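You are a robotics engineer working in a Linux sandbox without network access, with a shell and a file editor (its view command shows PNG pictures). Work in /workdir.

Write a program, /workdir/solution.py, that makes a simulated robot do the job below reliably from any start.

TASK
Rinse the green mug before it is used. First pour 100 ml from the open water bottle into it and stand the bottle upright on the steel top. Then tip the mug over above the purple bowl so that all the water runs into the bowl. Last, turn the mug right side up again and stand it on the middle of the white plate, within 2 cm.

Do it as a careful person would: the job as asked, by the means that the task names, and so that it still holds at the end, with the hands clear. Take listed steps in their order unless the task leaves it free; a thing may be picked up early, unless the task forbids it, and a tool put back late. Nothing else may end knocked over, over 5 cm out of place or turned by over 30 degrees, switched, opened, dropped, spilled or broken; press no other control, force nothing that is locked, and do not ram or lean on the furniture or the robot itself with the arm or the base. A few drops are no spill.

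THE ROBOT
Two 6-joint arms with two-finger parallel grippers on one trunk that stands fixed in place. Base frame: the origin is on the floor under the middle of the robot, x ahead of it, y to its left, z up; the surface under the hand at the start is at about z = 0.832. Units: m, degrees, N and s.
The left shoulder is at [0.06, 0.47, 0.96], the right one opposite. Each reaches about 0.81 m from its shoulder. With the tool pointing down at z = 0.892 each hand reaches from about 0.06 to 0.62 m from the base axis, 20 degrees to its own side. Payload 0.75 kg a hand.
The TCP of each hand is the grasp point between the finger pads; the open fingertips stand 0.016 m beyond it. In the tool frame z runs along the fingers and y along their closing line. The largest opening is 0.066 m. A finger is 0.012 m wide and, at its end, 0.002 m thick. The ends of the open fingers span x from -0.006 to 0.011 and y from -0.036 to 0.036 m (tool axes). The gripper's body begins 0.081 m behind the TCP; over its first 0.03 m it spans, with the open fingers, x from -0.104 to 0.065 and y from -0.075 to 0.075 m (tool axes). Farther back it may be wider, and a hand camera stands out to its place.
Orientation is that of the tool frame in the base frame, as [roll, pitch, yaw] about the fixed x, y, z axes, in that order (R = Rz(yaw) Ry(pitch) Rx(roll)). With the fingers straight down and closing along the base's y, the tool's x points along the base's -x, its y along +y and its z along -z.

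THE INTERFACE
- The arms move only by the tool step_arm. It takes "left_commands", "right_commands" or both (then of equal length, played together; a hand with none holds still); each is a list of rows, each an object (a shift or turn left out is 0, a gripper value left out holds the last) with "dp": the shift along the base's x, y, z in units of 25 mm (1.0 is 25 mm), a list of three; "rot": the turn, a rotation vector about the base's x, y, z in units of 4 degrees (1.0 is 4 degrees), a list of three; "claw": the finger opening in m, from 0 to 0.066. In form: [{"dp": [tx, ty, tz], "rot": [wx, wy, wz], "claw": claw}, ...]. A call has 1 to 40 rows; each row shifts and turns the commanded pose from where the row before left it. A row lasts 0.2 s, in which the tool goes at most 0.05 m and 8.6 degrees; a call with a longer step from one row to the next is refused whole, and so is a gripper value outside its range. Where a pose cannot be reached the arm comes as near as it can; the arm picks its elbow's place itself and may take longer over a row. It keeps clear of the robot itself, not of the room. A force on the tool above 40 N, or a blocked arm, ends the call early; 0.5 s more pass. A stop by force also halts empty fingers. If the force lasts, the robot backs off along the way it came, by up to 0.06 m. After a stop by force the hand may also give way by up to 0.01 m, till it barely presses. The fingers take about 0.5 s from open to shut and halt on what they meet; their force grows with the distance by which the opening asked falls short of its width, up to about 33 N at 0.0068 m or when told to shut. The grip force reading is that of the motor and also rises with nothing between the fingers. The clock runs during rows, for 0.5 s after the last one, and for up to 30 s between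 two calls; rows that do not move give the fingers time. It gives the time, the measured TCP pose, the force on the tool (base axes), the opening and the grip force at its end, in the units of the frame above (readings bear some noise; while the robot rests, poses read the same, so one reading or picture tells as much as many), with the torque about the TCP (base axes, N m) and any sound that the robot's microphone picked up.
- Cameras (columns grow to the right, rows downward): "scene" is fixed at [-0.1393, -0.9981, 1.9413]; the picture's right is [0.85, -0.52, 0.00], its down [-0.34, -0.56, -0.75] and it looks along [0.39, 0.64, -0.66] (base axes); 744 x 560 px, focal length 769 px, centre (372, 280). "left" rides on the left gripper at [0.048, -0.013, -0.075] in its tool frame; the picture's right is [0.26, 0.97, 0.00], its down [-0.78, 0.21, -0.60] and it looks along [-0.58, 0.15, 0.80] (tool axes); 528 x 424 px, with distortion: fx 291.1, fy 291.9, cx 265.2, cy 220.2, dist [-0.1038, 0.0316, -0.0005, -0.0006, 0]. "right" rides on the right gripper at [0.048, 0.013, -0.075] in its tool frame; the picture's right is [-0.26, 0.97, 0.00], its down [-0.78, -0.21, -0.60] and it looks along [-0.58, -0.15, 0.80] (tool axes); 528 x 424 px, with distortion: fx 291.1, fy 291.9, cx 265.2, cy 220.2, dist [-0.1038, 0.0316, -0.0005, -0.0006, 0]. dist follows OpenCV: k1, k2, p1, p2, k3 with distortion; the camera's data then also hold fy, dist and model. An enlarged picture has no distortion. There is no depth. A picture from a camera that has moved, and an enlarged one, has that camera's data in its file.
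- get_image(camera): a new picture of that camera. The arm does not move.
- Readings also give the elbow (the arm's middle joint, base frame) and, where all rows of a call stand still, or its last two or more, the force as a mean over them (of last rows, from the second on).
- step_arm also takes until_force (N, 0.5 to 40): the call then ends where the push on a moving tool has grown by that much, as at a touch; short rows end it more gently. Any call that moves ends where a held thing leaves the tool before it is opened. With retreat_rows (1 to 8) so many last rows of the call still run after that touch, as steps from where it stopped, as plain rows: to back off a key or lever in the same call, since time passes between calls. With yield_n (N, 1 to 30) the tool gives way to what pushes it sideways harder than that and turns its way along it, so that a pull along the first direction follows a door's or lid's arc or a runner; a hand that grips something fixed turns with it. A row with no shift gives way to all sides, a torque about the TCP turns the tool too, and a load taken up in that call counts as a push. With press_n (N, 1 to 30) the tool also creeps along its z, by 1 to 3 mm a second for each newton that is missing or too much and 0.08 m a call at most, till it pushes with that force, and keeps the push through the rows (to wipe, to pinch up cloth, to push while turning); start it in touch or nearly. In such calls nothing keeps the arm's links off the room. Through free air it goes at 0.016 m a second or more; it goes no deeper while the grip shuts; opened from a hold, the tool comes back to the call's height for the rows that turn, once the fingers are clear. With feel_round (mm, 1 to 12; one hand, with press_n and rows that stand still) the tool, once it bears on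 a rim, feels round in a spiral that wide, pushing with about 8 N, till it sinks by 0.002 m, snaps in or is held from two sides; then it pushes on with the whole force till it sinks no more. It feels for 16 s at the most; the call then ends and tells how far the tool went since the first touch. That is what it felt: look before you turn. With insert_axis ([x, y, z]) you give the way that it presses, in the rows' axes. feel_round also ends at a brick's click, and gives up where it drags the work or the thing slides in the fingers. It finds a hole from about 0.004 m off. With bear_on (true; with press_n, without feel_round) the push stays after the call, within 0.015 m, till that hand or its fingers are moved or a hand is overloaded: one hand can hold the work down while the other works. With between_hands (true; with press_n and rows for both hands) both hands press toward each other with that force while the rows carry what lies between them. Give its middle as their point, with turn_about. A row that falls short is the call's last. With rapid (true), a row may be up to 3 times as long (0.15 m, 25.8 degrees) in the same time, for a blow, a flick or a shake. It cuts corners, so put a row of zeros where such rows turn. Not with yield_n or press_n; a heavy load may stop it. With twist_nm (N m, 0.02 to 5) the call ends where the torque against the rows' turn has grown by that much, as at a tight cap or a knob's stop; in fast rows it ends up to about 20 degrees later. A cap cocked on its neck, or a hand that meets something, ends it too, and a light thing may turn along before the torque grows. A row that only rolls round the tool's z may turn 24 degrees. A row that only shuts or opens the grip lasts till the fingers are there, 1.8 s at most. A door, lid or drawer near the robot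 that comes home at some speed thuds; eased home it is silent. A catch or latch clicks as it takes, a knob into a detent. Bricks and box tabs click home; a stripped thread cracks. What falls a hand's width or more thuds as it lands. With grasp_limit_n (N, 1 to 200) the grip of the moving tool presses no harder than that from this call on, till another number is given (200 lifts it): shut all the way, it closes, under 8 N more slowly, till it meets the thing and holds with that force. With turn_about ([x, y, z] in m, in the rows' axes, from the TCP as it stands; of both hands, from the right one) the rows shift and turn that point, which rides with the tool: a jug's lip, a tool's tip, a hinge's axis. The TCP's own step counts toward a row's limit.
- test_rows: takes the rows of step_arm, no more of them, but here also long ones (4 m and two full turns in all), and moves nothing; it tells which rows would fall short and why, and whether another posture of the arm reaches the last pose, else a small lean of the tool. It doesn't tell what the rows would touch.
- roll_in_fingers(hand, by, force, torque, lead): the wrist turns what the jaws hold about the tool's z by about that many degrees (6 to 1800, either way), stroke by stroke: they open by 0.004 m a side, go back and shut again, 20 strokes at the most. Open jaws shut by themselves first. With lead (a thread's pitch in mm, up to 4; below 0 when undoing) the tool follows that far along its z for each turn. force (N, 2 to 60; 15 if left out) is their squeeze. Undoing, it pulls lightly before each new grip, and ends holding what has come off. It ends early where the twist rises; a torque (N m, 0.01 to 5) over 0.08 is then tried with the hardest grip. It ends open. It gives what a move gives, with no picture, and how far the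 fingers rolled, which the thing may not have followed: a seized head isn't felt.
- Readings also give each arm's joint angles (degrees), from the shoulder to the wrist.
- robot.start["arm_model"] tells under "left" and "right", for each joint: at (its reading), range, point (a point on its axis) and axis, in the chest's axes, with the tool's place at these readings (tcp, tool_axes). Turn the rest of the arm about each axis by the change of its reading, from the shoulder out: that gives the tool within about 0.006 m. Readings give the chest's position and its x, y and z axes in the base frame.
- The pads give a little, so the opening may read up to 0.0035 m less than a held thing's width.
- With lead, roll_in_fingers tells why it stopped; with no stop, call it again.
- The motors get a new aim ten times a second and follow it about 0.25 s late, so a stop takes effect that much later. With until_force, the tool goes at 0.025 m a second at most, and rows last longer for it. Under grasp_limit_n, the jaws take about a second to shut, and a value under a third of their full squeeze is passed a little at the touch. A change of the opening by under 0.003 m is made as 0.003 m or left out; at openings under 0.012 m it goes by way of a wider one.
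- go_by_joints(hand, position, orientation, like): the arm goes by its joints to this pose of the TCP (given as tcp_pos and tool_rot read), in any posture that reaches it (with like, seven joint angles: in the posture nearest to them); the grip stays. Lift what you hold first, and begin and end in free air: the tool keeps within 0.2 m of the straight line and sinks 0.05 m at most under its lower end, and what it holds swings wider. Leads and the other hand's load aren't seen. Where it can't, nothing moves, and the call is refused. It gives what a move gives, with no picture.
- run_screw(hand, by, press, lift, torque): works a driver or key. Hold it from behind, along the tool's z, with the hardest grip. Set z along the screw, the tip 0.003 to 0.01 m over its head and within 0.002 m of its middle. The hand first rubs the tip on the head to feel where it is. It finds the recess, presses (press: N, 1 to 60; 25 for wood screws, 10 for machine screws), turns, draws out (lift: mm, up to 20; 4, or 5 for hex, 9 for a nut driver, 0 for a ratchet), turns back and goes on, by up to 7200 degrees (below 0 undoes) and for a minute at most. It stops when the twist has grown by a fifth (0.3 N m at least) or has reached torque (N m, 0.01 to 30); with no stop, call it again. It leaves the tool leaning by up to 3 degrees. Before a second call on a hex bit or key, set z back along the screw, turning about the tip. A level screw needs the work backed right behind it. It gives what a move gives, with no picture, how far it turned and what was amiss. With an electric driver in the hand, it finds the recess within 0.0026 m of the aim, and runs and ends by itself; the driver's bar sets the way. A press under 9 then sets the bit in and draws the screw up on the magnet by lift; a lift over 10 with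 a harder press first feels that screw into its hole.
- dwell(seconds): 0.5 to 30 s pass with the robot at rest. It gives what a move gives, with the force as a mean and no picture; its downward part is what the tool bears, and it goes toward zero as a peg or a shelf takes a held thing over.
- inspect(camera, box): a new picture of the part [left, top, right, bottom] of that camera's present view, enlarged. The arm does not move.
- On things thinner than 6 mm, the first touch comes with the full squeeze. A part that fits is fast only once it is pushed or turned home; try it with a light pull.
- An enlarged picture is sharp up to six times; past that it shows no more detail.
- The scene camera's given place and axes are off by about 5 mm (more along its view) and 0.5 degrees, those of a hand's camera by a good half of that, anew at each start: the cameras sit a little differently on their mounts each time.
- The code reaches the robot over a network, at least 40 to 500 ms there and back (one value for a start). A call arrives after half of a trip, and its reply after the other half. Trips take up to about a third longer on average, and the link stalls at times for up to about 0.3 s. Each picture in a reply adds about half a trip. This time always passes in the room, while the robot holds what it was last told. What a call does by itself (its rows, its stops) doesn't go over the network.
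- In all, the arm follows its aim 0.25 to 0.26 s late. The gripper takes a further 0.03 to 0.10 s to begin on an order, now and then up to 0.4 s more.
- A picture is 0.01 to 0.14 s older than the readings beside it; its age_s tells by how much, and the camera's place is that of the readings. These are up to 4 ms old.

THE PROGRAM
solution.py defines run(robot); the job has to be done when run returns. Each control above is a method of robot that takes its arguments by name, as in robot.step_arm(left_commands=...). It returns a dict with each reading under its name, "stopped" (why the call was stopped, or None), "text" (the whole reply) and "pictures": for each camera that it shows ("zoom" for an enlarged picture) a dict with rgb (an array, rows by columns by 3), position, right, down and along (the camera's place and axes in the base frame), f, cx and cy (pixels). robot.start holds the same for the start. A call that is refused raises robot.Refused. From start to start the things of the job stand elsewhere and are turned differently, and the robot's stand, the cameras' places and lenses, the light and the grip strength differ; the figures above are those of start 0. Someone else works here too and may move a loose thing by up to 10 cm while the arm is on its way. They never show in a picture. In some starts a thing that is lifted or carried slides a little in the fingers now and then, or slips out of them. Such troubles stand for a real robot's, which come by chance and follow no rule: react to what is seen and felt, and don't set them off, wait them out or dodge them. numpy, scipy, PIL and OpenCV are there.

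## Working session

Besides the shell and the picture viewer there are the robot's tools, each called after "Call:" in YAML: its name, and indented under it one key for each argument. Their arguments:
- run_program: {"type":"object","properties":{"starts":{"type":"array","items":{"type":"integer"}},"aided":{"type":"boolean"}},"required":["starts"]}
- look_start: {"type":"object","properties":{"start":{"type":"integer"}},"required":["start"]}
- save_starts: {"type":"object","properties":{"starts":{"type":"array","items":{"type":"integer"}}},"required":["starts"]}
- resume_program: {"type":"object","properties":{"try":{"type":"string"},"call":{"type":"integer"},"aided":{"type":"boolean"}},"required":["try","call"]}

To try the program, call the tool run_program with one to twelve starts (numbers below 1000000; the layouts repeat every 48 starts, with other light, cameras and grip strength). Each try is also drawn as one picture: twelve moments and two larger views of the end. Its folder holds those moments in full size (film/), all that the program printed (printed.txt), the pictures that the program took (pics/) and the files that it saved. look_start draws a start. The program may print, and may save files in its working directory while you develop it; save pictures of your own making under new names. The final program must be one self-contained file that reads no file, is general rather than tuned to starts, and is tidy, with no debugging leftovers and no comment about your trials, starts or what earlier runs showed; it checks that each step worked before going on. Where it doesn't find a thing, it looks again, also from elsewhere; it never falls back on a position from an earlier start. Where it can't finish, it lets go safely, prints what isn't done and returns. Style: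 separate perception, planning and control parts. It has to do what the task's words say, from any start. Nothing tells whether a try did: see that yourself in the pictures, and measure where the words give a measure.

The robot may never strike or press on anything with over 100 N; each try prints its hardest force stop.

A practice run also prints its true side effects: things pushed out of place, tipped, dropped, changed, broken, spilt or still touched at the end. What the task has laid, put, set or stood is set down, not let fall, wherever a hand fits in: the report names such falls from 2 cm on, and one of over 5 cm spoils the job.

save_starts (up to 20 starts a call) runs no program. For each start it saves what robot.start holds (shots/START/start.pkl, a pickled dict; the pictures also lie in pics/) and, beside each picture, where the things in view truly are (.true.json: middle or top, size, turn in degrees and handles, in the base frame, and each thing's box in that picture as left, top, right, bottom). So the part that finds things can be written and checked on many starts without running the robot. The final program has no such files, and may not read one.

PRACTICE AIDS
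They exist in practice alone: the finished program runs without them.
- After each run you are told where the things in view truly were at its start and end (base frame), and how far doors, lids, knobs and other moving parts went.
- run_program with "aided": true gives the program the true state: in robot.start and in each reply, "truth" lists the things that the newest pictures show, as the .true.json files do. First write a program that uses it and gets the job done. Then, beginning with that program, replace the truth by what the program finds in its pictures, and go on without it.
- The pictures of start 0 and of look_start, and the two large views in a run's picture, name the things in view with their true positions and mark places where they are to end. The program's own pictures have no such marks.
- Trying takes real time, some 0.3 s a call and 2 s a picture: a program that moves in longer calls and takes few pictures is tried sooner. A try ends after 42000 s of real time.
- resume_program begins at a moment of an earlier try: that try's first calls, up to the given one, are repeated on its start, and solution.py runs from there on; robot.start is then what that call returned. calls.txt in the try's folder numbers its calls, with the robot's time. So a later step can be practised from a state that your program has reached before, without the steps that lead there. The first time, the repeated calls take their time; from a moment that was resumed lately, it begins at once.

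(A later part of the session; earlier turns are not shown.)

Call:
run_program:
  starts: [0,13,14,21,29,28,23,42]
  aided: true

```text
start 0: the program ran to its end; ended at 50 s after 55 calls; force stops 0; side effects: none; picture: runs/061_start0/film.png
truly, at the start (base frame, m): sparkling water bottle middle [0.446, -0.427, 0.938], turned -70.0 degrees; mug middle [0.251, 0.098, 0.879], turned -90.0 degrees; steel draining top top [0.54, -0.06, 0.832], turned -90.0 degrees; purple mixing bowl middle [0.662, 0.16, 0.879], turned 158.0 degrees; dinner plate middle [0.37, -0.137, 0.844], turned -90.0 degrees; lid middle [0.48, -0.3, 0.838], turned -90.0 degrees
truly, at the end (base frame, m): sparkling water bottle middle [0.446, -0.427, 0.938], turned -70.0 degrees; mug middle [0.329, 0.051, 0.879], turned -88.0 degrees; steel draining top top [0.54, -0.06, 0.832], turned -90.0 degrees; purple mixing bowl middle [0.662, 0.16, 0.879], turned 158.0 degrees; dinner plate middle [0.37, -0.137, 0.844], turned -90.0 degrees; lid middle [0.48, -0.3, 0.838], turned -90.0 degrees
@@ relocate [0.2719 0.1183 0.832 ] 0.065
Trouble while trying to relocate: the mug is not where it was
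@@ relocate [0.319  0.1033 0.832 ] 0.065
Trouble while trying to relocate: the left arm has no free way
Not done: relocate; empty the mug into the bowl; stand the mug on the plate

start 13: the program ran to its end; ended at 256 s after 205 calls; force stops 0; side effects: none; picture: runs/061_start13/film.png
truly, at the start (base frame, m): sparkling water bottle middle [0.27, -0.176, 0.938], turned 103.0 degrees; mug middle [0.258, 0.254, 0.879], turned -90.0 degrees; steel draining top top [0.54, 0.09, 0.832], turned -90.0 degrees; purple mixing bowl middle [0.771, 0.364, 0.879], turned 118.0 degrees; dinner plate middle [0.392, 0.033, 0.844], turned -91.0 degrees; tap spout middle [0.733, -0.569, 1.132], turned to 0.0 degrees (shut 0.0, open -50.0)
truly, at the end (base frame, m): sparkling water bottle middle [0.27, -0.176, 0.938], turned 103.0 degrees; mug middle [0.337, 0.027, 0.886], turned -117.0 degrees; steel draining top top [0.54, 0.09, 0.832], turned -90.0 degrees; purple mixing bowl middle [0.771, 0.364, 0.879], turned 118.0 degrees; dinner plate middle [0.392, 0.033, 0.844], turned -91.0 degrees; tap spout middle [0.733, -0.569, 1.132], turned to 0.0 degrees (shut 0.0, open -50.0)
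truly, parts that move: tap spout turns from 0 (shut) to -50 (open) degrees: 0 at the start, 0 to 0 on the way, 0 at the end
@@ relocate [0.3798 0.0058 0.841 ] 0.065
@@ took -81 96 0.0053 [-13.   6.   4.] lean 3
@@ stood ([0.351, -0.007, 0.886], 0) -160
@@ took -82 96 0.0053 [-15.   4.   3.] lean 3
The right hand cannot help: found no way to look at the bowl
@@ bowl [17. 14.  0.] 0.067 ('err rad/tan/z', [7.0, 6.0, 22.0], 32, 'lever', 0.541)
The right hand cannot help: found no way to look at the bowl
Trouble while trying to empty the mug into the bowl: the mug and the bowl do not show together
@@ took -101 96 0.0036 [-11.  15.  12.] lean 3
The right hand cannot help: found no way to look at the bowl
The right hand cannot help: found no way to look at the bowl
Trouble while trying to empty the mug into the bowl: the mug and the bowl do not show together
Not done: empty the mug into the bowl; stand the mug on the plate

start 14: the program ran to its end; ended at 287 s after 241 calls; force stops 2, the hardest at 40 N; side effects: none; picture: runs/061_start14/film.png
truly, at the start (base frame, m): sparkling water bottle middle [0.32, -0.253, 0.938], turned 71.0 degrees; mug middle [0.257, 0.195, 0.879], turned -90.0 degrees; steel draining top top [0.54, -0.01, 0.832], turned -90.0 degrees; purple mixing bowl middle [0.736, 0.156, 0.879], turned 22.0 degrees; dinner plate middle [0.413, -0.035, 0.844], turned -179.0 degrees; lid middle [0.48, -0.25, 0.838], turned -90.0 degrees
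truly, at the end (base frame, m): sparkling water bottle middle [0.32, -0.253, 0.938], turned 71.0 degrees; mug middle [0.45, 0.242, 0.879], turned -112.0 degrees; steel draining top top [0.54, -0.01, 0.832], turned -90.0 degrees; purple mixing bowl middle [0.736, 0.156, 0.879], turned 22.0 degrees; dinner plate middle [0.413, -0.035, 0.844], turned -179.0 degrees; lid middle [0.48, -0.25, 0.838], turned -90.0 degrees
@@ relocate [0.3034 0.186  0.832 ] 0.065
@@ took -69 -96 0.0051 [-20.   1.   4.] lean 4
@@ stood ([0.256, 0.185, 0.879], 0) -154
@@ took -153 96 0.0043 [-20.  -1.   7.] lean 3
@@ bowl [ 6. -4.  0.] 0.07 ('err rad/tan/z', [5.0, -30.0, 11.0], 27, 'lever', 0.564)
@@ brim [ 0.2  1.1 -1.  -0.4  0.9  0.5] ('err rad/tan/z', [-2.0, -31.0, 11.0], 47, 'lever', 0.615)
@@ tipped [-0.2  0.3  0.7  0.5 -0.4 -0.6] ('err rad/tan/z', [-10.0, -53.0, -0.0], 147, 'lever', 0.606)
Trouble while trying to empty the mug into the bowl: the left arm was stopped: stopped in row 27 (left hand): the force on the tool passed its limit at 40 N (the readings are from after the stop); the commanded pose is now the measured one
Trouble while trying to turn the hand back: the left arm was stopped: stopped in row 5 (left hand): the force on the tool passed its limit at 40 N (the readings are from after the stop); the commanded pose is now the measured one
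@@ took -106 96 0.0051 [-17.   2.   7.] lean 3
@@ bowl [-13. -30.  22.] 0.069 ('err rad/tan/z', [3.0, -59.0, 40.0], 29, 'lever', 0.564)
@@ bowl [ 20.  13. -22.] 0.073 ('err rad/tan/z', [13.0, -40.0, 18.0], 28, 'lever', 0.553)
@@ bowl [-19. -15.  21.] 0.067 ('err rad/tan/z', [5.0, -63.0, 46.0], 29, 'lever', 0.561)
Trouble while trying to empty the mug into the bowl: the mug has slid too far in the fingers
Not done: empty the mug into the bowl; stand the mug on the plate

start 21: the program ran to its end; ended at 214 s after 229 calls; force stops 1, the hardest at 40 N; side effects: none; picture: runs/061_start21/film.png
truly, at the start (base frame, m): sparkling water bottle middle [0.258, -0.261, 0.938], turned -75.0 degrees; mug middle [0.282, 0.256, 0.879], turned -90.0 degrees; steel draining top top [0.54, -0.01, 0.832], turned -90.0 degrees; purple mixing bowl middle [0.689, 0.278, 0.879], turned 7.0 degrees; dinner plate middle [0.462, -0.029, 0.844], turned -88.0 degrees; lid middle [0.48, -0.25, 0.838], turned -90.0 degrees
truly, at the end (base frame, m): sparkling water bottle middle [0.258, -0.261, 0.938], turned -75.0 degrees; mug middle [0.442, -0.011, 0.886], turned -110.0 degrees; purple mixing bowl middle [0.689, 0.278, 0.879], turned 7.0 degrees; dinner plate middle [0.462, -0.029, 0.844], turned -88.0 degrees; lid middle [0.48, -0.25, 0.838], turned -90.0 degrees
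@@ relocate [0.3111 0.15   0.832 ] 0.065
@@ took -81 96 0.0048 [  0. -14.   8.] lean 0
@@ stood ([0.295, 0.137, 0.879], 0) -157
@@ took -81 96 0.0044 [  2. -17.   8.] lean 0
@@ bowl [  7.   4. -35.] 0.03 ('err rad/tan/z', [-15.0, -4.0, -4.0], 30, 'lever', 0.468)
@@ bowl [-0.  4. -4.] 0.03 ('err rad/tan/z', [-15.0, -1.0, -5.0], 31, 'lever', 0.481)
@@ brim [ 0.   0.8 -0.3  0.2  0.8  0.3] ('err rad/tan/z', [-28.0, -10.0, 32.0], 49, 'lever', 0.534)
@@ tipped [-0.   0.2 -0.  -0.4 -1.  -0.3] ('err rad/tan/z', [-37.0, -12.0, -3.0], 151, 'lever', 0.498)
@@ off 23.9 [  3.9 -13.6   2.7]
Trouble while trying to stand the mug on the plate: the mug stands 24 mm off the plate's middle
@@ took -129 96 0.0048 [-16.  -5.  15.] lean 4
Trouble while trying to stand the mug on the plate: the left arm was stopped: stopped in row 3 (left hand): the force on the tool passed its limit at 40 N (the readings are from after the stop); the commanded pose is now the measured one
Not done: stand the mug on the plate

start 29: the program ran to its end; ended at 165 s after 163 calls; force stops 0; side effects: none; picture: runs/061_start29/film.png
truly, at the start (base frame, m): sparkling water bottle middle [0.444, -0.314, 0.938], turned 10.0 degrees; mug middle [0.33, 0.266, 0.879], turned -90.0 degrees; steel draining top top [0.59, -0.01, 0.832], turned -90.0 degrees; purple mixing bowl middle [0.711, 0.212, 0.879], turned -13.0 degrees; dinner plate middle [0.372, -0.049, 0.844], turned 104.0 degrees; lid middle [0.53, -0.25, 0.838], turned -90.0 degrees
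truly, at the end (base frame, m): sparkling water bottle middle [0.444, -0.314, 0.938], turned 10.0 degrees; mug middle [0.377, 0.249, 0.879], turned -114.0 degrees; steel draining top top [0.59, -0.01, 0.832], turned -90.0 degrees; purple mixing bowl middle [0.711, 0.212, 0.879], turned -13.0 degrees; dinner plate middle [0.372, -0.049, 0.844], turned 104.0 degrees; lid middle [0.53, -0.25, 0.838], turned -90.0 degrees
@@ relocate [0.319 0.165 0.832] 0.065
@@ took -81 96 0.0046 [16. -4.  8.] lean 8
@@ stood ([0.315, 0.16, 0.879], 0) -155
Trouble while trying to empty the mug into the bowl: the mug is not where it was
@@ took -77 96 0.0049 [10. -3.  5.] lean 7
@@ bowl [-14.   6. -25.] 0.032 ('err rad/tan/z', [-19.0, 6.0, -6.0], 30, 'lever', 0.56)
Trouble while trying to empty the mug into the bowl: the mug has slid too far in the fingers
Not done: empty the mug into the bowl; stand the mug on the plate

start 28: the program ran to its end; ended at 299 s after 216 calls; force stops 0; side effects: none; picture: runs/061_start28/film.png
truly, at the start (base frame, m): sparkling water bottle middle [0.361, -0.284, 0.938], turned -175.0 degrees; mug middle [0.277, 0.322, 0.879], turned -90.0 degrees; steel draining top top [0.54, -0.01, 0.832], turned -90.0 degrees; purple mixing bowl middle [0.648, 0.245, 0.879], turned -81.0 degrees; dinner plate middle [0.321, 0.078, 0.844], turned -1.0 degrees; lid middle [0.48, -0.25, 0.838], turned -90.0 degrees
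truly, at the end (base frame, m): sparkling water bottle middle [0.361, -0.284, 0.938], turned -175.0 degrees; mug middle [0.325, 0.069, 0.886], turned -20.0 degrees; steel draining top top [0.54, -0.01, 0.832], turned -90.0 degrees; purple mixing bowl middle [0.648, 0.245, 0.879], turned -81.0 degrees; dinner plate middle [0.321, 0.078, 0.844], turned -1.0 degrees; lid middle [0.48, -0.25, 0.838], turned -90.0 degrees
@@ relocate [0.5398 0.0292 0.832 ] 0.065
@@ took -104 -96 0.0049 [-10.  -9.   6.] lean 3
@@ stood ([0.514, 0.019, 0.879], 0) -148
@@ took -82 96 0.0052 [-10.  -5.   8.] lean 9
@@ bowl [  7.   8. -23.] 0.027 ('err rad/tan/z', [-5.0, 11.0, -0.0], 29, 'lever', 0.47)
@@ bowl [ 2.  0. -2.] 0.027 ('err rad/tan/z', [-5.0, 11.0, -1.0], 29, 'lever', 0.476)
@@ brim [ 0.   0.   0.3  0.3  0.3 -0.3] ('err rad/tan/z', [-15.0, -4.0, 23.0], 48, 'lever', 0.525)
@@ tipped [ 0.   0.4  0.3 -0.7  0.1  0.6] ('err rad/tan/z', [-15.0, -19.0, -5.0], 148, 'lever', 0.492)
@@ off 26.3 [ 8.6 -5.2 -0. ]
Trouble while trying to stand the mug on the plate: the mug stands 26 mm off the plate's middle
@@ took 162 96 0.0036 [-11. -14.  15.] lean 4
@@ off 17.7 [ -1.4 -14.1   3. ]
Trouble while trying to stand the mug on the plate: the mug stands 18 mm off the plate's middle
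Not done: stand the mug on the plate

start 23: the program ran to its end; ended at 223 s after 253 calls; force stops 0; side effects: none; picture: runs/061_start23/film.png
truly, at the start (base frame, m): sparkling water bottle middle [0.361, -0.216, 0.938], turned 123.0 degrees; mug middle [0.316, 0.223, 0.879], turned -90.0 degrees; steel draining top top [0.54, -0.01, 0.832], turned -90.0 degrees; purple mixing bowl middle [0.729, 0.172, 0.879], turned -22.0 degrees; dinner plate middle [0.37, 0.007, 0.844], turned -90.0 degrees; lid middle [0.48, -0.25, 0.838], turned -90.0 degrees
truly, at the end (base frame, m): sparkling water bottle middle [0.361, -0.216, 0.938], turned 123.0 degrees; mug middle [0.317, 0.002, 0.886], turned -109.0 degrees; steel draining top top [0.54, -0.01, 0.832], turned -90.0 degrees; purple mixing bowl middle [0.734, 0.169, 0.879], turned -21.0 degrees; dinner plate middle [0.369, 0.007, 0.844], turned -91.0 degrees; lid middle [0.48, -0.25, 0.838], turned -90.0 degrees
@@ relocate [ 0.3411 -0.0342  0.841 ] 0.065
@@ took -81 96 0.005 [10. 11.  3.] lean 1
@@ stood ([0.325, -0.026, 0.886], 0) -166
@@ took -82 96 0.005 [ 5. 16.  0.] lean 1
@@ bowl [ -1.   6. -23.] 0.033 ('err rad/tan/z', [-15.0, 4.0, -5.0], 32, 'lever', 0.563)
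Trouble while trying to empty the mug into the bowl: the mug has slid too far in the fingers
@@ took -139 96 0.0055 [ 7. 20. 11.] lean 3
@@ bowl [ -1.  -9. -22.] 0.031 ('err rad/tan/z', [-12.0, -1.0, -3.0], 32, 'lever', 0.565)
@@ bowl [ 45.  32. -50.] 0.051 ('err rad/tan/z', [19.0, 45.0, -49.0], 32, 'lever', 0.571)
@@ bowl [-51. -19.  42.] 0.027 ('err rad/tan/z', [-17.0, 5.0, -13.0], 31, 'lever', 0.593)
@@ bowl [ 57.  31. -52.] 0.057 ('err rad/tan/z', [24.0, 55.0, -57.0], 31, 'lever', 0.568)
@@ bowl [-57. -23.  43.] 0.029 ('err rad/tan/z', [-20.0, 10.0, -20.0], 31, 'lever', 0.588)
Trouble while trying to empty the mug into the bowl: the mug does not come to its place over the bowl
Not done: empty the mug into the bowl; stand the mug on the plate

start 42: the program ran to its end; ended at 338 s after 258 calls; force stops 0; side effects: none; picture: runs/061_start42/film.png
truly, at the start (base frame, m): sparkling water bottle middle [0.372, -0.23, 0.938], turned -100.0 degrees; mug middle [0.308, 0.177, 0.879], turned -90.0 degrees; steel draining top top [0.54, -0.01, 0.832], turned -90.0 degrees; purple mixing bowl middle [0.531, 0.279, 0.879], turned 122.0 degrees; dinner plate middle [0.341, -0.03, 0.844], turned -90.0 degrees; lid middle [0.48, -0.25, 0.838], turned -90.0 degrees
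truly, at the end (base frame, m): sparkling water bottle middle [0.372, -0.23, 0.938], turned -100.0 degrees; mug middle [0.336, -0.039, 0.886], turned -132.0 degrees; steel draining top top [0.54, -0.01, 0.832], turned -90.0 degrees; purple mixing bowl middle [0.531, 0.279, 0.879], turned 122.0 degrees; dinner plate middle [0.341, -0.03, 0.844], turned -90.0 degrees; lid middle [0.48, -0.25, 0.838], turned -90.0 degrees
@@ relocate [0.2984 0.1971 0.832 ] 0.065
@@ took -81 96 0.0048 [2. 1. 7.] lean 2
@@ stood ([0.283, 0.192, 0.879], 0) -154
@@ took -81 96 0.0047 [-1.  1.  7.] lean 1
@@ bowl [-79.  60.   0.] 0.031 ('err rad/tan/z', [-95.0, 17.0, 17.0], 32, 'lever', 0.331)
Trouble while trying to empty the mug into the bowl: the mug has slid too far in the fingers
@@ took -94 96 0.0036 [-2.  2.  7.] lean 2
@@ bowl [-67.  45.   0.] 0.028 ('err rad/tan/z', [-76.0, 8.0, 16.0], 32, 'lever', 0.317)
@@ bowl [-12.  13.   0.] 0.028 ('err rad/tan/z', [-92.0, 16.0, 24.0], 33, 'lever', 0.22)
@@ brim [-0.3 -0.1  0.1  1.   1.1 -0.5] ('err rad/tan/z', [3.0, -9.0, 20.0], 51, 'lever', 0.285)
@@ tipped [ 0.1  0.4  0.4 -1.5 -1.2  1. ] ('err rad/tan/z', [-18.0, -9.0, 10.0], 152, 'lever', 0.26)
@@ off 11.9 [2.6 2.6 2.1]
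The job is done.
```

```bash
cd /workdir; ls; wc -l src/*.py; ls runs | tail -20
```

```text
dev
pics
runs
shots
solution.py
src
start0
   119 src/a_head.py
   160 src/c_view.py
   171 src/d_shapes.py
   202 src/e_find.py
   216 src/f_kin.py
   375 src/g_plan.py
   203 src/h_arm.py
   114 src/i_work.py
   347 src/j_hands.py
   143 src/k_pour.py
    79 src/l_job.py
  2129 total
058_start23
058_start28
058_start29
059_start15
059_start19
059_start20
059_start23
059_start28
059_start29
060_start15
060_start21
060_start29
061_start0
061_start13
061_start14
061_start21
061_start23
061_start28
061_start29
061_start42
```

```bash
cd /workdir; cat src/a_head.py src/c_view.py src/d_shapes.py
```

```text
"""Rinse the green mug: pour 100 ml from the bottle into it, empty it into the purple
bowl and stand it on the middle of the white plate.

The file has four parts: geometry and models, perception, planning, and control.
Lengths are in metres and angles in degrees, in the robot's base frame.
"""
from collections import namedtuple
from functools import cached_property, partial

import cv2
import numpy as np
from scipy.spatial.transform import Rotation

# ======================================================================================
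# Geometry and models
# ======================================================================================

UP = np.array([0.0, 0.0, 1.0])
TOP_Z = 0.832                                    # height of the steel top


def unit(v):
    return v / np.linalg.norm(v, axis=-1, keepdims=True)


def heading(azimuth):
    """Level unit vector(s) at this azimuth."""
    a = np.radians(azimuth)
    return np.stack([np.cos(a), np.sin(a), np.zeros_like(a)], axis=-1)


def azimuth_of(v):
    return float(np.degrees(np.arctan2(v[1], v[0])))


def wrap(angle):
    return (angle + 180.0) % 360.0 - 180.0


def level_distance(a, b):
    return float(np.hypot(a[0] - b[0], a[1] - b[1]))


def from_rotvec(vector):
    return cv2.Rodrigues(np.radians(np.asarray(vector, float)))[0]


def to_rotvec(matrix):
    return Rotation.from_matrix(matrix).as_rotvec(degrees=True)


def rot_y(angle):
    c, s = np.cos(np.radians(angle)), np.sin(np.radians(angle))
    return np.array([[c, 0.0, s], [0.0, 1.0, 0.0], [-s, 0.0, c]])


def rot_z(angle):
    c, s = np.cos(np.radians(angle)), np.sin(np.radians(angle))
    return np.array([[c, -s, 0.0], [s, c, 0.0], [0.0, 0.0, 1.0]])


class Pose:
    """A rigid placement: rotation matrix R and position p."""

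    def __init__(self, R=np.eye(3), p=(0.0, 0.0, 0.0)):
        self.R, self.p = np.asarray(R, float), np.asarray(p, float)

    def __matmul__(self, other):
        return Pose(self.R @ other.R, self.R @ other.p + self.p)

    def __call__(self, points):
        return np.asarray(points, float) @ self.R.T + self.p

    def inverse(self):
        return Pose(self.R.T, -self.R.T @ self.p)

    def shifted(self, shift):
        return Pose(self.R, self.p + shift)

    def turned(self, rotvec, pivot):
        turn = from_rotvec(rotvec)
        return Pose(turn @ self.R, pivot + turn @ (self.p - pivot))

    def toward(self, other, share):
        turn = from_rotvec(share * to_rotvec(other.R @ self.R.T))
        return Pose(turn @ self.R, self.p + share * (other.p - self.p))

    def gap(self, other):
        """Distance and angle to another pose."""
        return np.linalg.norm(other.p - self.p), np.linalg.norm(to_rotvec(other.R @ self.R.T))

    @property
    def axis(self):
        return self.R[:, 2]

    @property
    def tilt(self):
        return float(np.degrees(np.arccos(np.clip(self.R[2, 2], -1.0, 1.0))))

    @property
    def yaw(self):
        return azimuth_of(self.R[:, 0])


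def standing(place, yaw=0.0, z=TOP_Z):
    """Pose of a thing that stands upright; a thing's origin is the middle of its foot."""
    return Pose(rot_z(yaw), [place[0], place[1], z])


def circle(radius, height, angles):
    return radius * heading(np.asarray(angles, float)) + height * UP


def euler_of(R):
    """Roll, pitch and yaw, also where the tool's x is upright."""
    pitch = np.degrees(np.arctan2(-R[2, 0], np.hypot(R[0, 0], R[1, 0])))
    yaw = azimuth_of(R[:, 0])
    rest = (rot_z(yaw) @ rot_y(pitch)).T @ R
    return [float(np.degrees(np.arctan2(rest[2, 1], rest[1, 1]))), float(pitch), yaw]

# ======================================================================================
# Perception: pictures and edge fitting
# ======================================================================================

class View:
    """One picture with its camera, and the colour maps that the finders use."""

    def __init__(self, picture, correction=Pose(), hidden=()):
        self.rgb = np.asarray(picture["rgb"], np.float32)
        axes = np.column_stack([picture["right"], picture["down"], picture["along"]])
        self.camera = correction @ Pose(Rotation.from_matrix(axes).as_matrix(), picture["position"])
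        self.focal = np.array([picture["f"], picture.get("fy", picture["f"])], float)
        self.centre = np.array([picture["cx"], picture["cy"]], float)
        self.distortion = picture.get("dist")
        self.size = np.array(self.rgb.shape[1::-1])
        self.hidden = hidden                     # point sets whose hulls block the sight

    def project(self, points):
        local = (np.asarray(points, float) - self.camera.p) @ self.camera.R
        xy = local[..., :2] / np.maximum(local[..., 2:], 1e-3)
        if self.distortion is not None:
            k1, k2, p1, p2, _ = self.distortion
            x, y = xy[..., 0], xy[..., 1]
            r2 = np.minimum(x * x + y * y, 2.0)
            tangential = np.stack([2 * p1 * x * y + p2 * (r2 + 2 * x * x),
                                   2 * p2 * x * y + p1 * (r2 + 2 * y * y)], axis=-1)
            xy = xy * (1 + k1 * r2 + k2 * r2 * r2)[..., None] + np.clip(tangential, -0.01, 0.01)
        return self.centre + self.focal * xy

    def pixels_per_metre(self, point):
        return self.focal[0] / max((point - self.camera.p) @ self.camera.axis, 0.02)

    def sample(self, image, uv):
        """Values of a map at picture places of any array shape."""
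        flat = np.clip(uv, -10, 2000).reshape(-1, 2).astype(np.float32) - 0.5
        padded = np.pad(flat, ((0, -len(flat) % 512), (0, 0))).reshape(-1, 512, 2)
        values = cv2.remap(image, padded, None, cv2.INTER_LINEAR, borderMode=cv2.BORDER_REPLICATE)
        return values.reshape(-1, *image.shape[2:])[:len(flat)].reshape(*uv.shape[:-1], *image.shape[2:])

    def shows(self, uv):
        return self.sample(self.free, uv) > 0.5

    @cached_property
    def free(self):
        """1 where the picture shows the room, 0 at its border and behind the robot."""
        free = np.zeros(self.rgb.shape[:2], np.float32)
        free[2:-2, 2:-2] = 1.0
        for points in self.hidden:
            ahead = points[(points - self.camera.p) @ self.camera.axis > 0.005]
            if len(ahead) >= 3:
                hull = cv2.convexHull(np.clip(self.project(ahead), -9000, 9000).astype(np.int32))
                cv2.fillConvexPoly(free, hull, 0.0)
        return free

    @cached_property
    def smooth(self):
        return cv2.GaussianBlur(self.rgb, (0, 0), 0.8)

    @cached_property
    def log(self):
        return np.log(self.smooth + 10.0)

    @cached_property
    def light(self):
        return self.log.mean(axis=2)

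    @cached_property
    def dark(self):
        return -self.light

    @cached_property
    def pale(self):
        return self.mixed(self.smooth, 0.5, 0.0, 0.5)

    @cached_property
    def green(self):
        return self.mixed(self.log, -0.5, 1.0, -0.5)

    @cached_property
    def green_nearby(self):
        return cv2.dilate(self.green, cv2.getStructuringElement(cv2.MORPH_ELLIPSE, (9, 9)))

    @cached_property
    def green_paint(self):
        return self.mixed(self.smooth, -0.5, 1.0, -0.5)

    @cached_property
    def blue(self):
        return self.mixed(self.log, -1.0, 0.0, 1.0)

    @cached_property
    def purple(self):
        return np.clip(np.minimum(self.mixed(self.log, 0.0, -1.0, 1.0), self.mixed(self.log, 2.0, -2.0, 0.0)), -0.1, 0.35)

    @cached_property
    def yellow(self):
        return np.minimum(self.mixed(self.log, 0.0, 1.0, -1.0), self.mixed(self.log, 1.0, 0.0, -1.0))

    @cached_property
    def yellow_paint(self):
        return np.minimum(self.mixed(self.smooth, 0.0, 1.0, -1.0), self.mixed(self.smooth, 1.0, 0.0, -1.0))

    @staticmethod
    def mixed(image, *weights):
        return image @ np.array(weights, np.float32)


Edge = namedtuple("Edge", "points outward image strength in_sight", defaults=[True])
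Edge.__doc__ = """Model points on an edge, points just outside it, the map in which the value falls
on the way out, the fall that counts as a full edge, and which of the points can be seen."""

Fit = namedtuple("Fit", "value support spread")
Fit.__doc__ = """A fitted value, the share of the expected edge that was found on it, and the
standard deviations of the fitted parameters."""


def edge_offsets(view, edge, reach):
    """For each point of an edge: its place, the normal, the offset to the best fall, its weight."""
    uv = view.project(edge.points)
    along = np.gradient(uv, axis=0)
    normal = unit(np.stack([along[:, 1], -along[:, 0]], axis=1) + 1e-9)
    normal *= np.where(np.sum(normal * (view.project(edge.outward) - uv), axis=1) < 0, -1.0, 1.0)[:, None]
    steps = np.arange(-np.ceil(reach) - 2, np.ceil(reach) + 2.1, 0.5)
    profile = view.sample(edge.image, uv[:, None] + steps[:, None] * normal[:, None])
    fall = (profile[:, :-6] - profile[:, 6:]) / edge.strength
    steps = steps[3:-3]
    best = np.argmax((np.minimum(fall, 1.0) + 0.2 * fall)[:, 1:-1] * (1 - 0.3 * (steps[1:-1] / steps[-1]) ** 2), axis=1) + 1
    before, peak, after = (fall[np.arange(len(uv)), best + k] for k in (-1, 0, 1))
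    offset = steps[best] + 0.5 * np.clip(0.5 * (before - after) / np.minimum(before - 2 * peak + after, -1e-6), -1, 1)
    seen = view.shows(uv) & view.shows(uv + offset[:, None] * normal) & edge.in_sight
    return uv, normal, offset, np.clip(1.5 * peak - 0.5, 0.0, 1.0) * seen, seen


def fit_edges(view, edges_at, start, sigma, reaches, noise=0.6):
    """Adjust parameters until the edges `edges_at(parameters)` lie on those of the picture.

    `sigma` tells how far each parameter may be from `start`, `reaches` how many pixels are
    searched in each round.
    """
    start, sigma = np.asarray(start, float), np.asarray(sigma, float)
    x = start.copy()

    def places(parameters):
        return view.project(np.concatenate([edge.points for edge in edges_at(parameters)]))

    for reach in reaches:
        found = [edge_offsets(view, edge, reach) for edge in edges_at(x)]
        uv, normal, offset, weight, seen = (np.concatenate(part) for part in zip(*found))
        jacobian = np.stack([np.sum((places(x + 0.01 * step) - uv) * normal, axis=1) / 0.01
                             for step in np.diag(sigma)], axis=1)
        change = np.zeros(len(x))
        for width in np.geomspace(max(reach, 1.5), max(0.25 * reach, 1.2), 6):
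            trust = weight / (1 + ((offset - jacobian @ change) / width) ** 2) ** 2 / (4 * noise ** 2)
            information = jacobian.T @ (jacobian * trust[:, None]) + np.eye(len(x))
            change = np.linalg.solve(information, jacobian.T @ (trust * offset) - (x - start) / sigma)
        x = x + change * sigma
    on_edge = weight * (np.abs(offset - jacobian @ change) < 3 * noise)
    support = on_edge.sum() / max(seen.sum(), 0.35 * len(seen))
    return Fit(x, float(support), sigma * np.sqrt(np.diag(np.linalg.inv(information))))


# ======================================================================================
# Perception: what the things look like
# ======================================================================================

Contrast = namedtuple("Contrast", "inner outer image strength")
Contrast.__doc__ = """Pairs of points, with x towards the camera, between which a map falls by about
`strength`; without outer points the fall is taken to the picture's median. A thing has a set of
contrasts for each way it can look; they tell roughly where it is, and its edges tell exactly."""


def round_edge(pose, radius, height, angles, image, strength, outward=(0.001, 0.0)):
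    return Edge(pose(circle(radius, height, angles)),
                pose(circle(radius + outward[0], height + outward[1], angles)), image, strength)


class Shape:
    lean = 0.7                                   # how far it may be tilted from the pose at which it is sought


class Mug(Shape):
    """Green mug with a white inside; its handle lies along its x."""
    name, radius, height, grid, view_radius = "mug", 0.039, 0.095, (0.005, 0.005, 0.015), 0.062
    least_support = 0.55
    foot_radius = 0.037
    white_rim = (0.0376, 0.0935)                 # radius and height at which white turns green
    handle = np.array([[0.045, 0, 0.079], [0.052, 0, 0.0805], [0.059, 0, 0.079], [0.065, 0, 0.074],
                       [0.069, 0, 0.067], [0.071, 0, 0.058]])       # upper part of its middle line
    middle = 0.009                               # from the axis, halfway to the middle of body and handle
    inner_radii, floor_height = (0.034, 0.0355), 0.0065        # inside, at the foot and at the rim

    @classmethod
    def inner_radius(cls, height):
        return np.interp(height, [0.0, cls.height], cls.inner_radii)

    @classmethod
    def millilitres(cls, level):
        return 1e6 * np.pi * cls.inner_radius(level / 2) ** 2 * max(level - cls.floor_height, 0.0)

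    @classmethod
    def contrasts(cls):
        front, around = np.linspace(-75, 75, 9), np.arange(0.0, 360.0, 30.0)
        wall = np.concatenate([circle(0.0388, height, front) for height in (0.09, 0.075)])
        flanks = np.array([[0.0, side, height] for height in (0.05, 0.065, 0.08) for side in (-1, 1)])
        from_aside = [Contrast(wall, None, "green", 0.4),
                      Contrast(wall, circle(0.026, 0.095, np.tile(front, 2)), "green", 0.4),
                      Contrast(flanks * [1, 0.033, 1] + [0.02, 0, 0], flanks * [1, 0.049, 1], "green", 0.3),
                      Contrast(circle(0.032, 0.095, around), circle(0.039, 0.085, 0 * around), "pale", 40.0)]
        from_above = [Contrast(circle(0.0385, 0.093, around), circle(radius, 0.093, around), "green_nearby", 0.15)
                      for radius in (0.028, 0.05)]
        return [from_aside, from_above]

    @classmethod
    def flanks(cls, view, pose):
        eye = pose.inverse()(view.camera.p)
        flare = (cls.radius - cls.foot_radius) / cls.height
        heights = np.linspace(0.012, 0.088, 20)[:, None]
        grazing = (cls.foot_radius + eye[2] * flare) / np.hypot(eye[0], eye[1])
        for side in (-1, 1):
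            angle = azimuth_of(eye) + side * np.degrees(np.arccos(min(grazing, 1.0)))
            wall = (cls.foot_radius + flare * heights) * heading(angle) + heights * UP
            yield Edge(pose(wall), pose(wall + 0.001 * heading(angle)), view.green_paint, 10.0, grazing < 0.6)

    @classmethod
    def edges(cls, view, pose):
        return [round_edge(pose, *cls.white_rim, np.arange(0.0, 360.0, 4.0), view.pale, 30.0), *cls.flanks(view, pose)]


class MugBody(Mug):
    """The mug known by its green outside alone, for when a hand hides and shades its mouth."""
    view_radius, least_support, lean = 0.1, 0.45, 4.0

    @classmethod
    def contrasts(cls):
        front = np.linspace(-60, 60, 9)
        foot = Contrast(circle(0.037, 0.014, front), circle(0.043, -0.008, front), "green", 0.3)
        return [[*super().contrasts()[0][:3], foot]]

    @classmethod
    def edges(cls, view, pose):
        near = azimuth_of(pose.inverse()(view.camera.p)) + np.linspace(-75, 75, 30)
        return [round_edge(pose, *cls.white_rim, near, view.green, 0.2, (-0.001, 0.0)),
                round_edge(pose, cls.foot_radius - 0.001, 0.001, near, view.green_paint, 10.0), *cls.flanks(view, pose)]


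class MugRim(Mug):
    """The mug as the hand that holds it sees it."""

    @classmethod
    def edges(cls, view, pose):
        ahead = azimuth_of(-view.camera.R[:, 1] @ pose.R) + np.linspace(-100, 100, 80)
        return [round_edge(pose, *cls.white_rim, ahead, view.green, 0.12, (-0.001, 0.0))]


class Bowl(Shape):
    name, radius, height, grid, view_radius = "bowl", 0.108, 0.095, (0.008, 0.008, 0.015), 0.135
    least_support = 0.45

    @classmethod
    def contrasts(cls):
        far, near = np.linspace(80, 280, 16), np.linspace(-60, 60, 6)
        return [[Contrast(circle(0.098, 0.095, far), circle(0.118, 0.095, far), "purple", 0.3),
                 Contrast(circle(0.085, 0.095, near), None, "purple", 0.3)]]

    @classmethod
    def edges(cls, view, pose):
        """The rim, wherever the outer wall does not show beside it."""
        eye, around = pose.inverse()(view.camera.p) - cls.height * UP, np.arange(0.0, 360.0, 3.0)
        rim = round_edge(pose, cls.radius, cls.height - 0.002, around, view.purple, 0.2)
        return [rim._replace(in_sight=heading(around) @ eye - cls.radius < 0.4 * eye[2])]


class Plate(Shape):
    name, radius, height, grid, view_radius = "plate", 0.134, 0.025, (0.008, 0.008, 0.015), 0.16
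    least_support = 0.38
    well_height = 0.009

    @classmethod
    def contrasts(cls):
        around = np.arange(0.0, 360.0, 15.0)
        return [[Contrast(circle(0.125, 0.024, around), circle(0.143, 0.025, around), "light", 0.3),
                 Contrast(circle(0.08, 0.012, around[::2]), None, "light", 0.3)]]

    @classmethod
    def edges(cls, view, pose):
        return [round_edge(pose, cls.radius, cls.height - 0.002, np.arange(0.0, 360.0, 3.0), view.smooth[..., 2].copy(), 25.0)]


class Lid(Shape):
    name, radius, height, grid = "lid", 0.016, 0.013, 0.004

    @classmethod
    def contrasts(cls):
        around = np.arange(0.0, 360.0, 45.0)
        return [[Contrast(circle(0.003, 0.013, around), None, "yellow", 0.8),
                 Contrast(circle(0.011, 0.013, around), circle(0.028, 0.008, around), "yellow", 0.8)]]


class Bottle(Shape):
    """Clear bottle, known by the yellow ring round its neck."""
    name, radius, height, grid, view_radius = "bottle", 0.032, 0.213, (0.003, 0.003, 0.015), 0.045
    least_support = 0.55
    ring_radius, ring_heights = 0.0155, (0.1972, 0.2008)
    ring = 0.199 * UP
    mouth_radius = 0.012

    @classmethod
    def contrasts(cls):
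        near = np.linspace(-120, 120, 12)
        ring = circle(0.0145, 0.199, near)
        return [[Contrast(ring, None, "yellow", 0.5),
                 Contrast(ring, circle(0.022, 0.193, near), "yellow", 0.4),
                 Contrast(ring, circle(0.004, 0.207, near), "yellow", 0.4)]]

    @classmethod
    def edges(cls, view, pose):
        eye = pose.inverse()(view.camera.p) - cls.ring
        towards, distance = azimuth_of(eye), np.hypot(eye[0], eye[1])
        low, high = cls.ring_heights
        steep, far = bool(eye[2] > 0.55 * distance), np.linspace(92, 130, 8)
        from_above = [round_edge(pose, cls.ring_radius, height, towards + angles, view.yellow_paint, 25.0)
                      for height, angles in ((low, np.linspace(-88, 88, 30)), (high, far), (high, -far))]
        from_aside = [round_edge(pose, cls.ring_radius, height, towards + np.linspace(-62, 62, 18), view.yellow, 0.3, (0.0, way))
                      for height, way in ((low, -0.001), (high, 0.001))]
        for side in (-1, 1):
            outward = heading(towards + side * np.degrees(np.arccos(min(cls.ring_radius / distance, 1.0))))
            end = cls.ring_radius * outward + np.linspace(low + 0.001, high - 0.0006, 14)[:, None] * UP
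            from_aside.append(Edge(pose(end), pose(end + 0.001 * outward), view.yellow, 0.3))
        return ([edge._replace(in_sight=steep) for edge in from_above]
                + [edge._replace(in_sight=not steep) for edge in from_aside])
```

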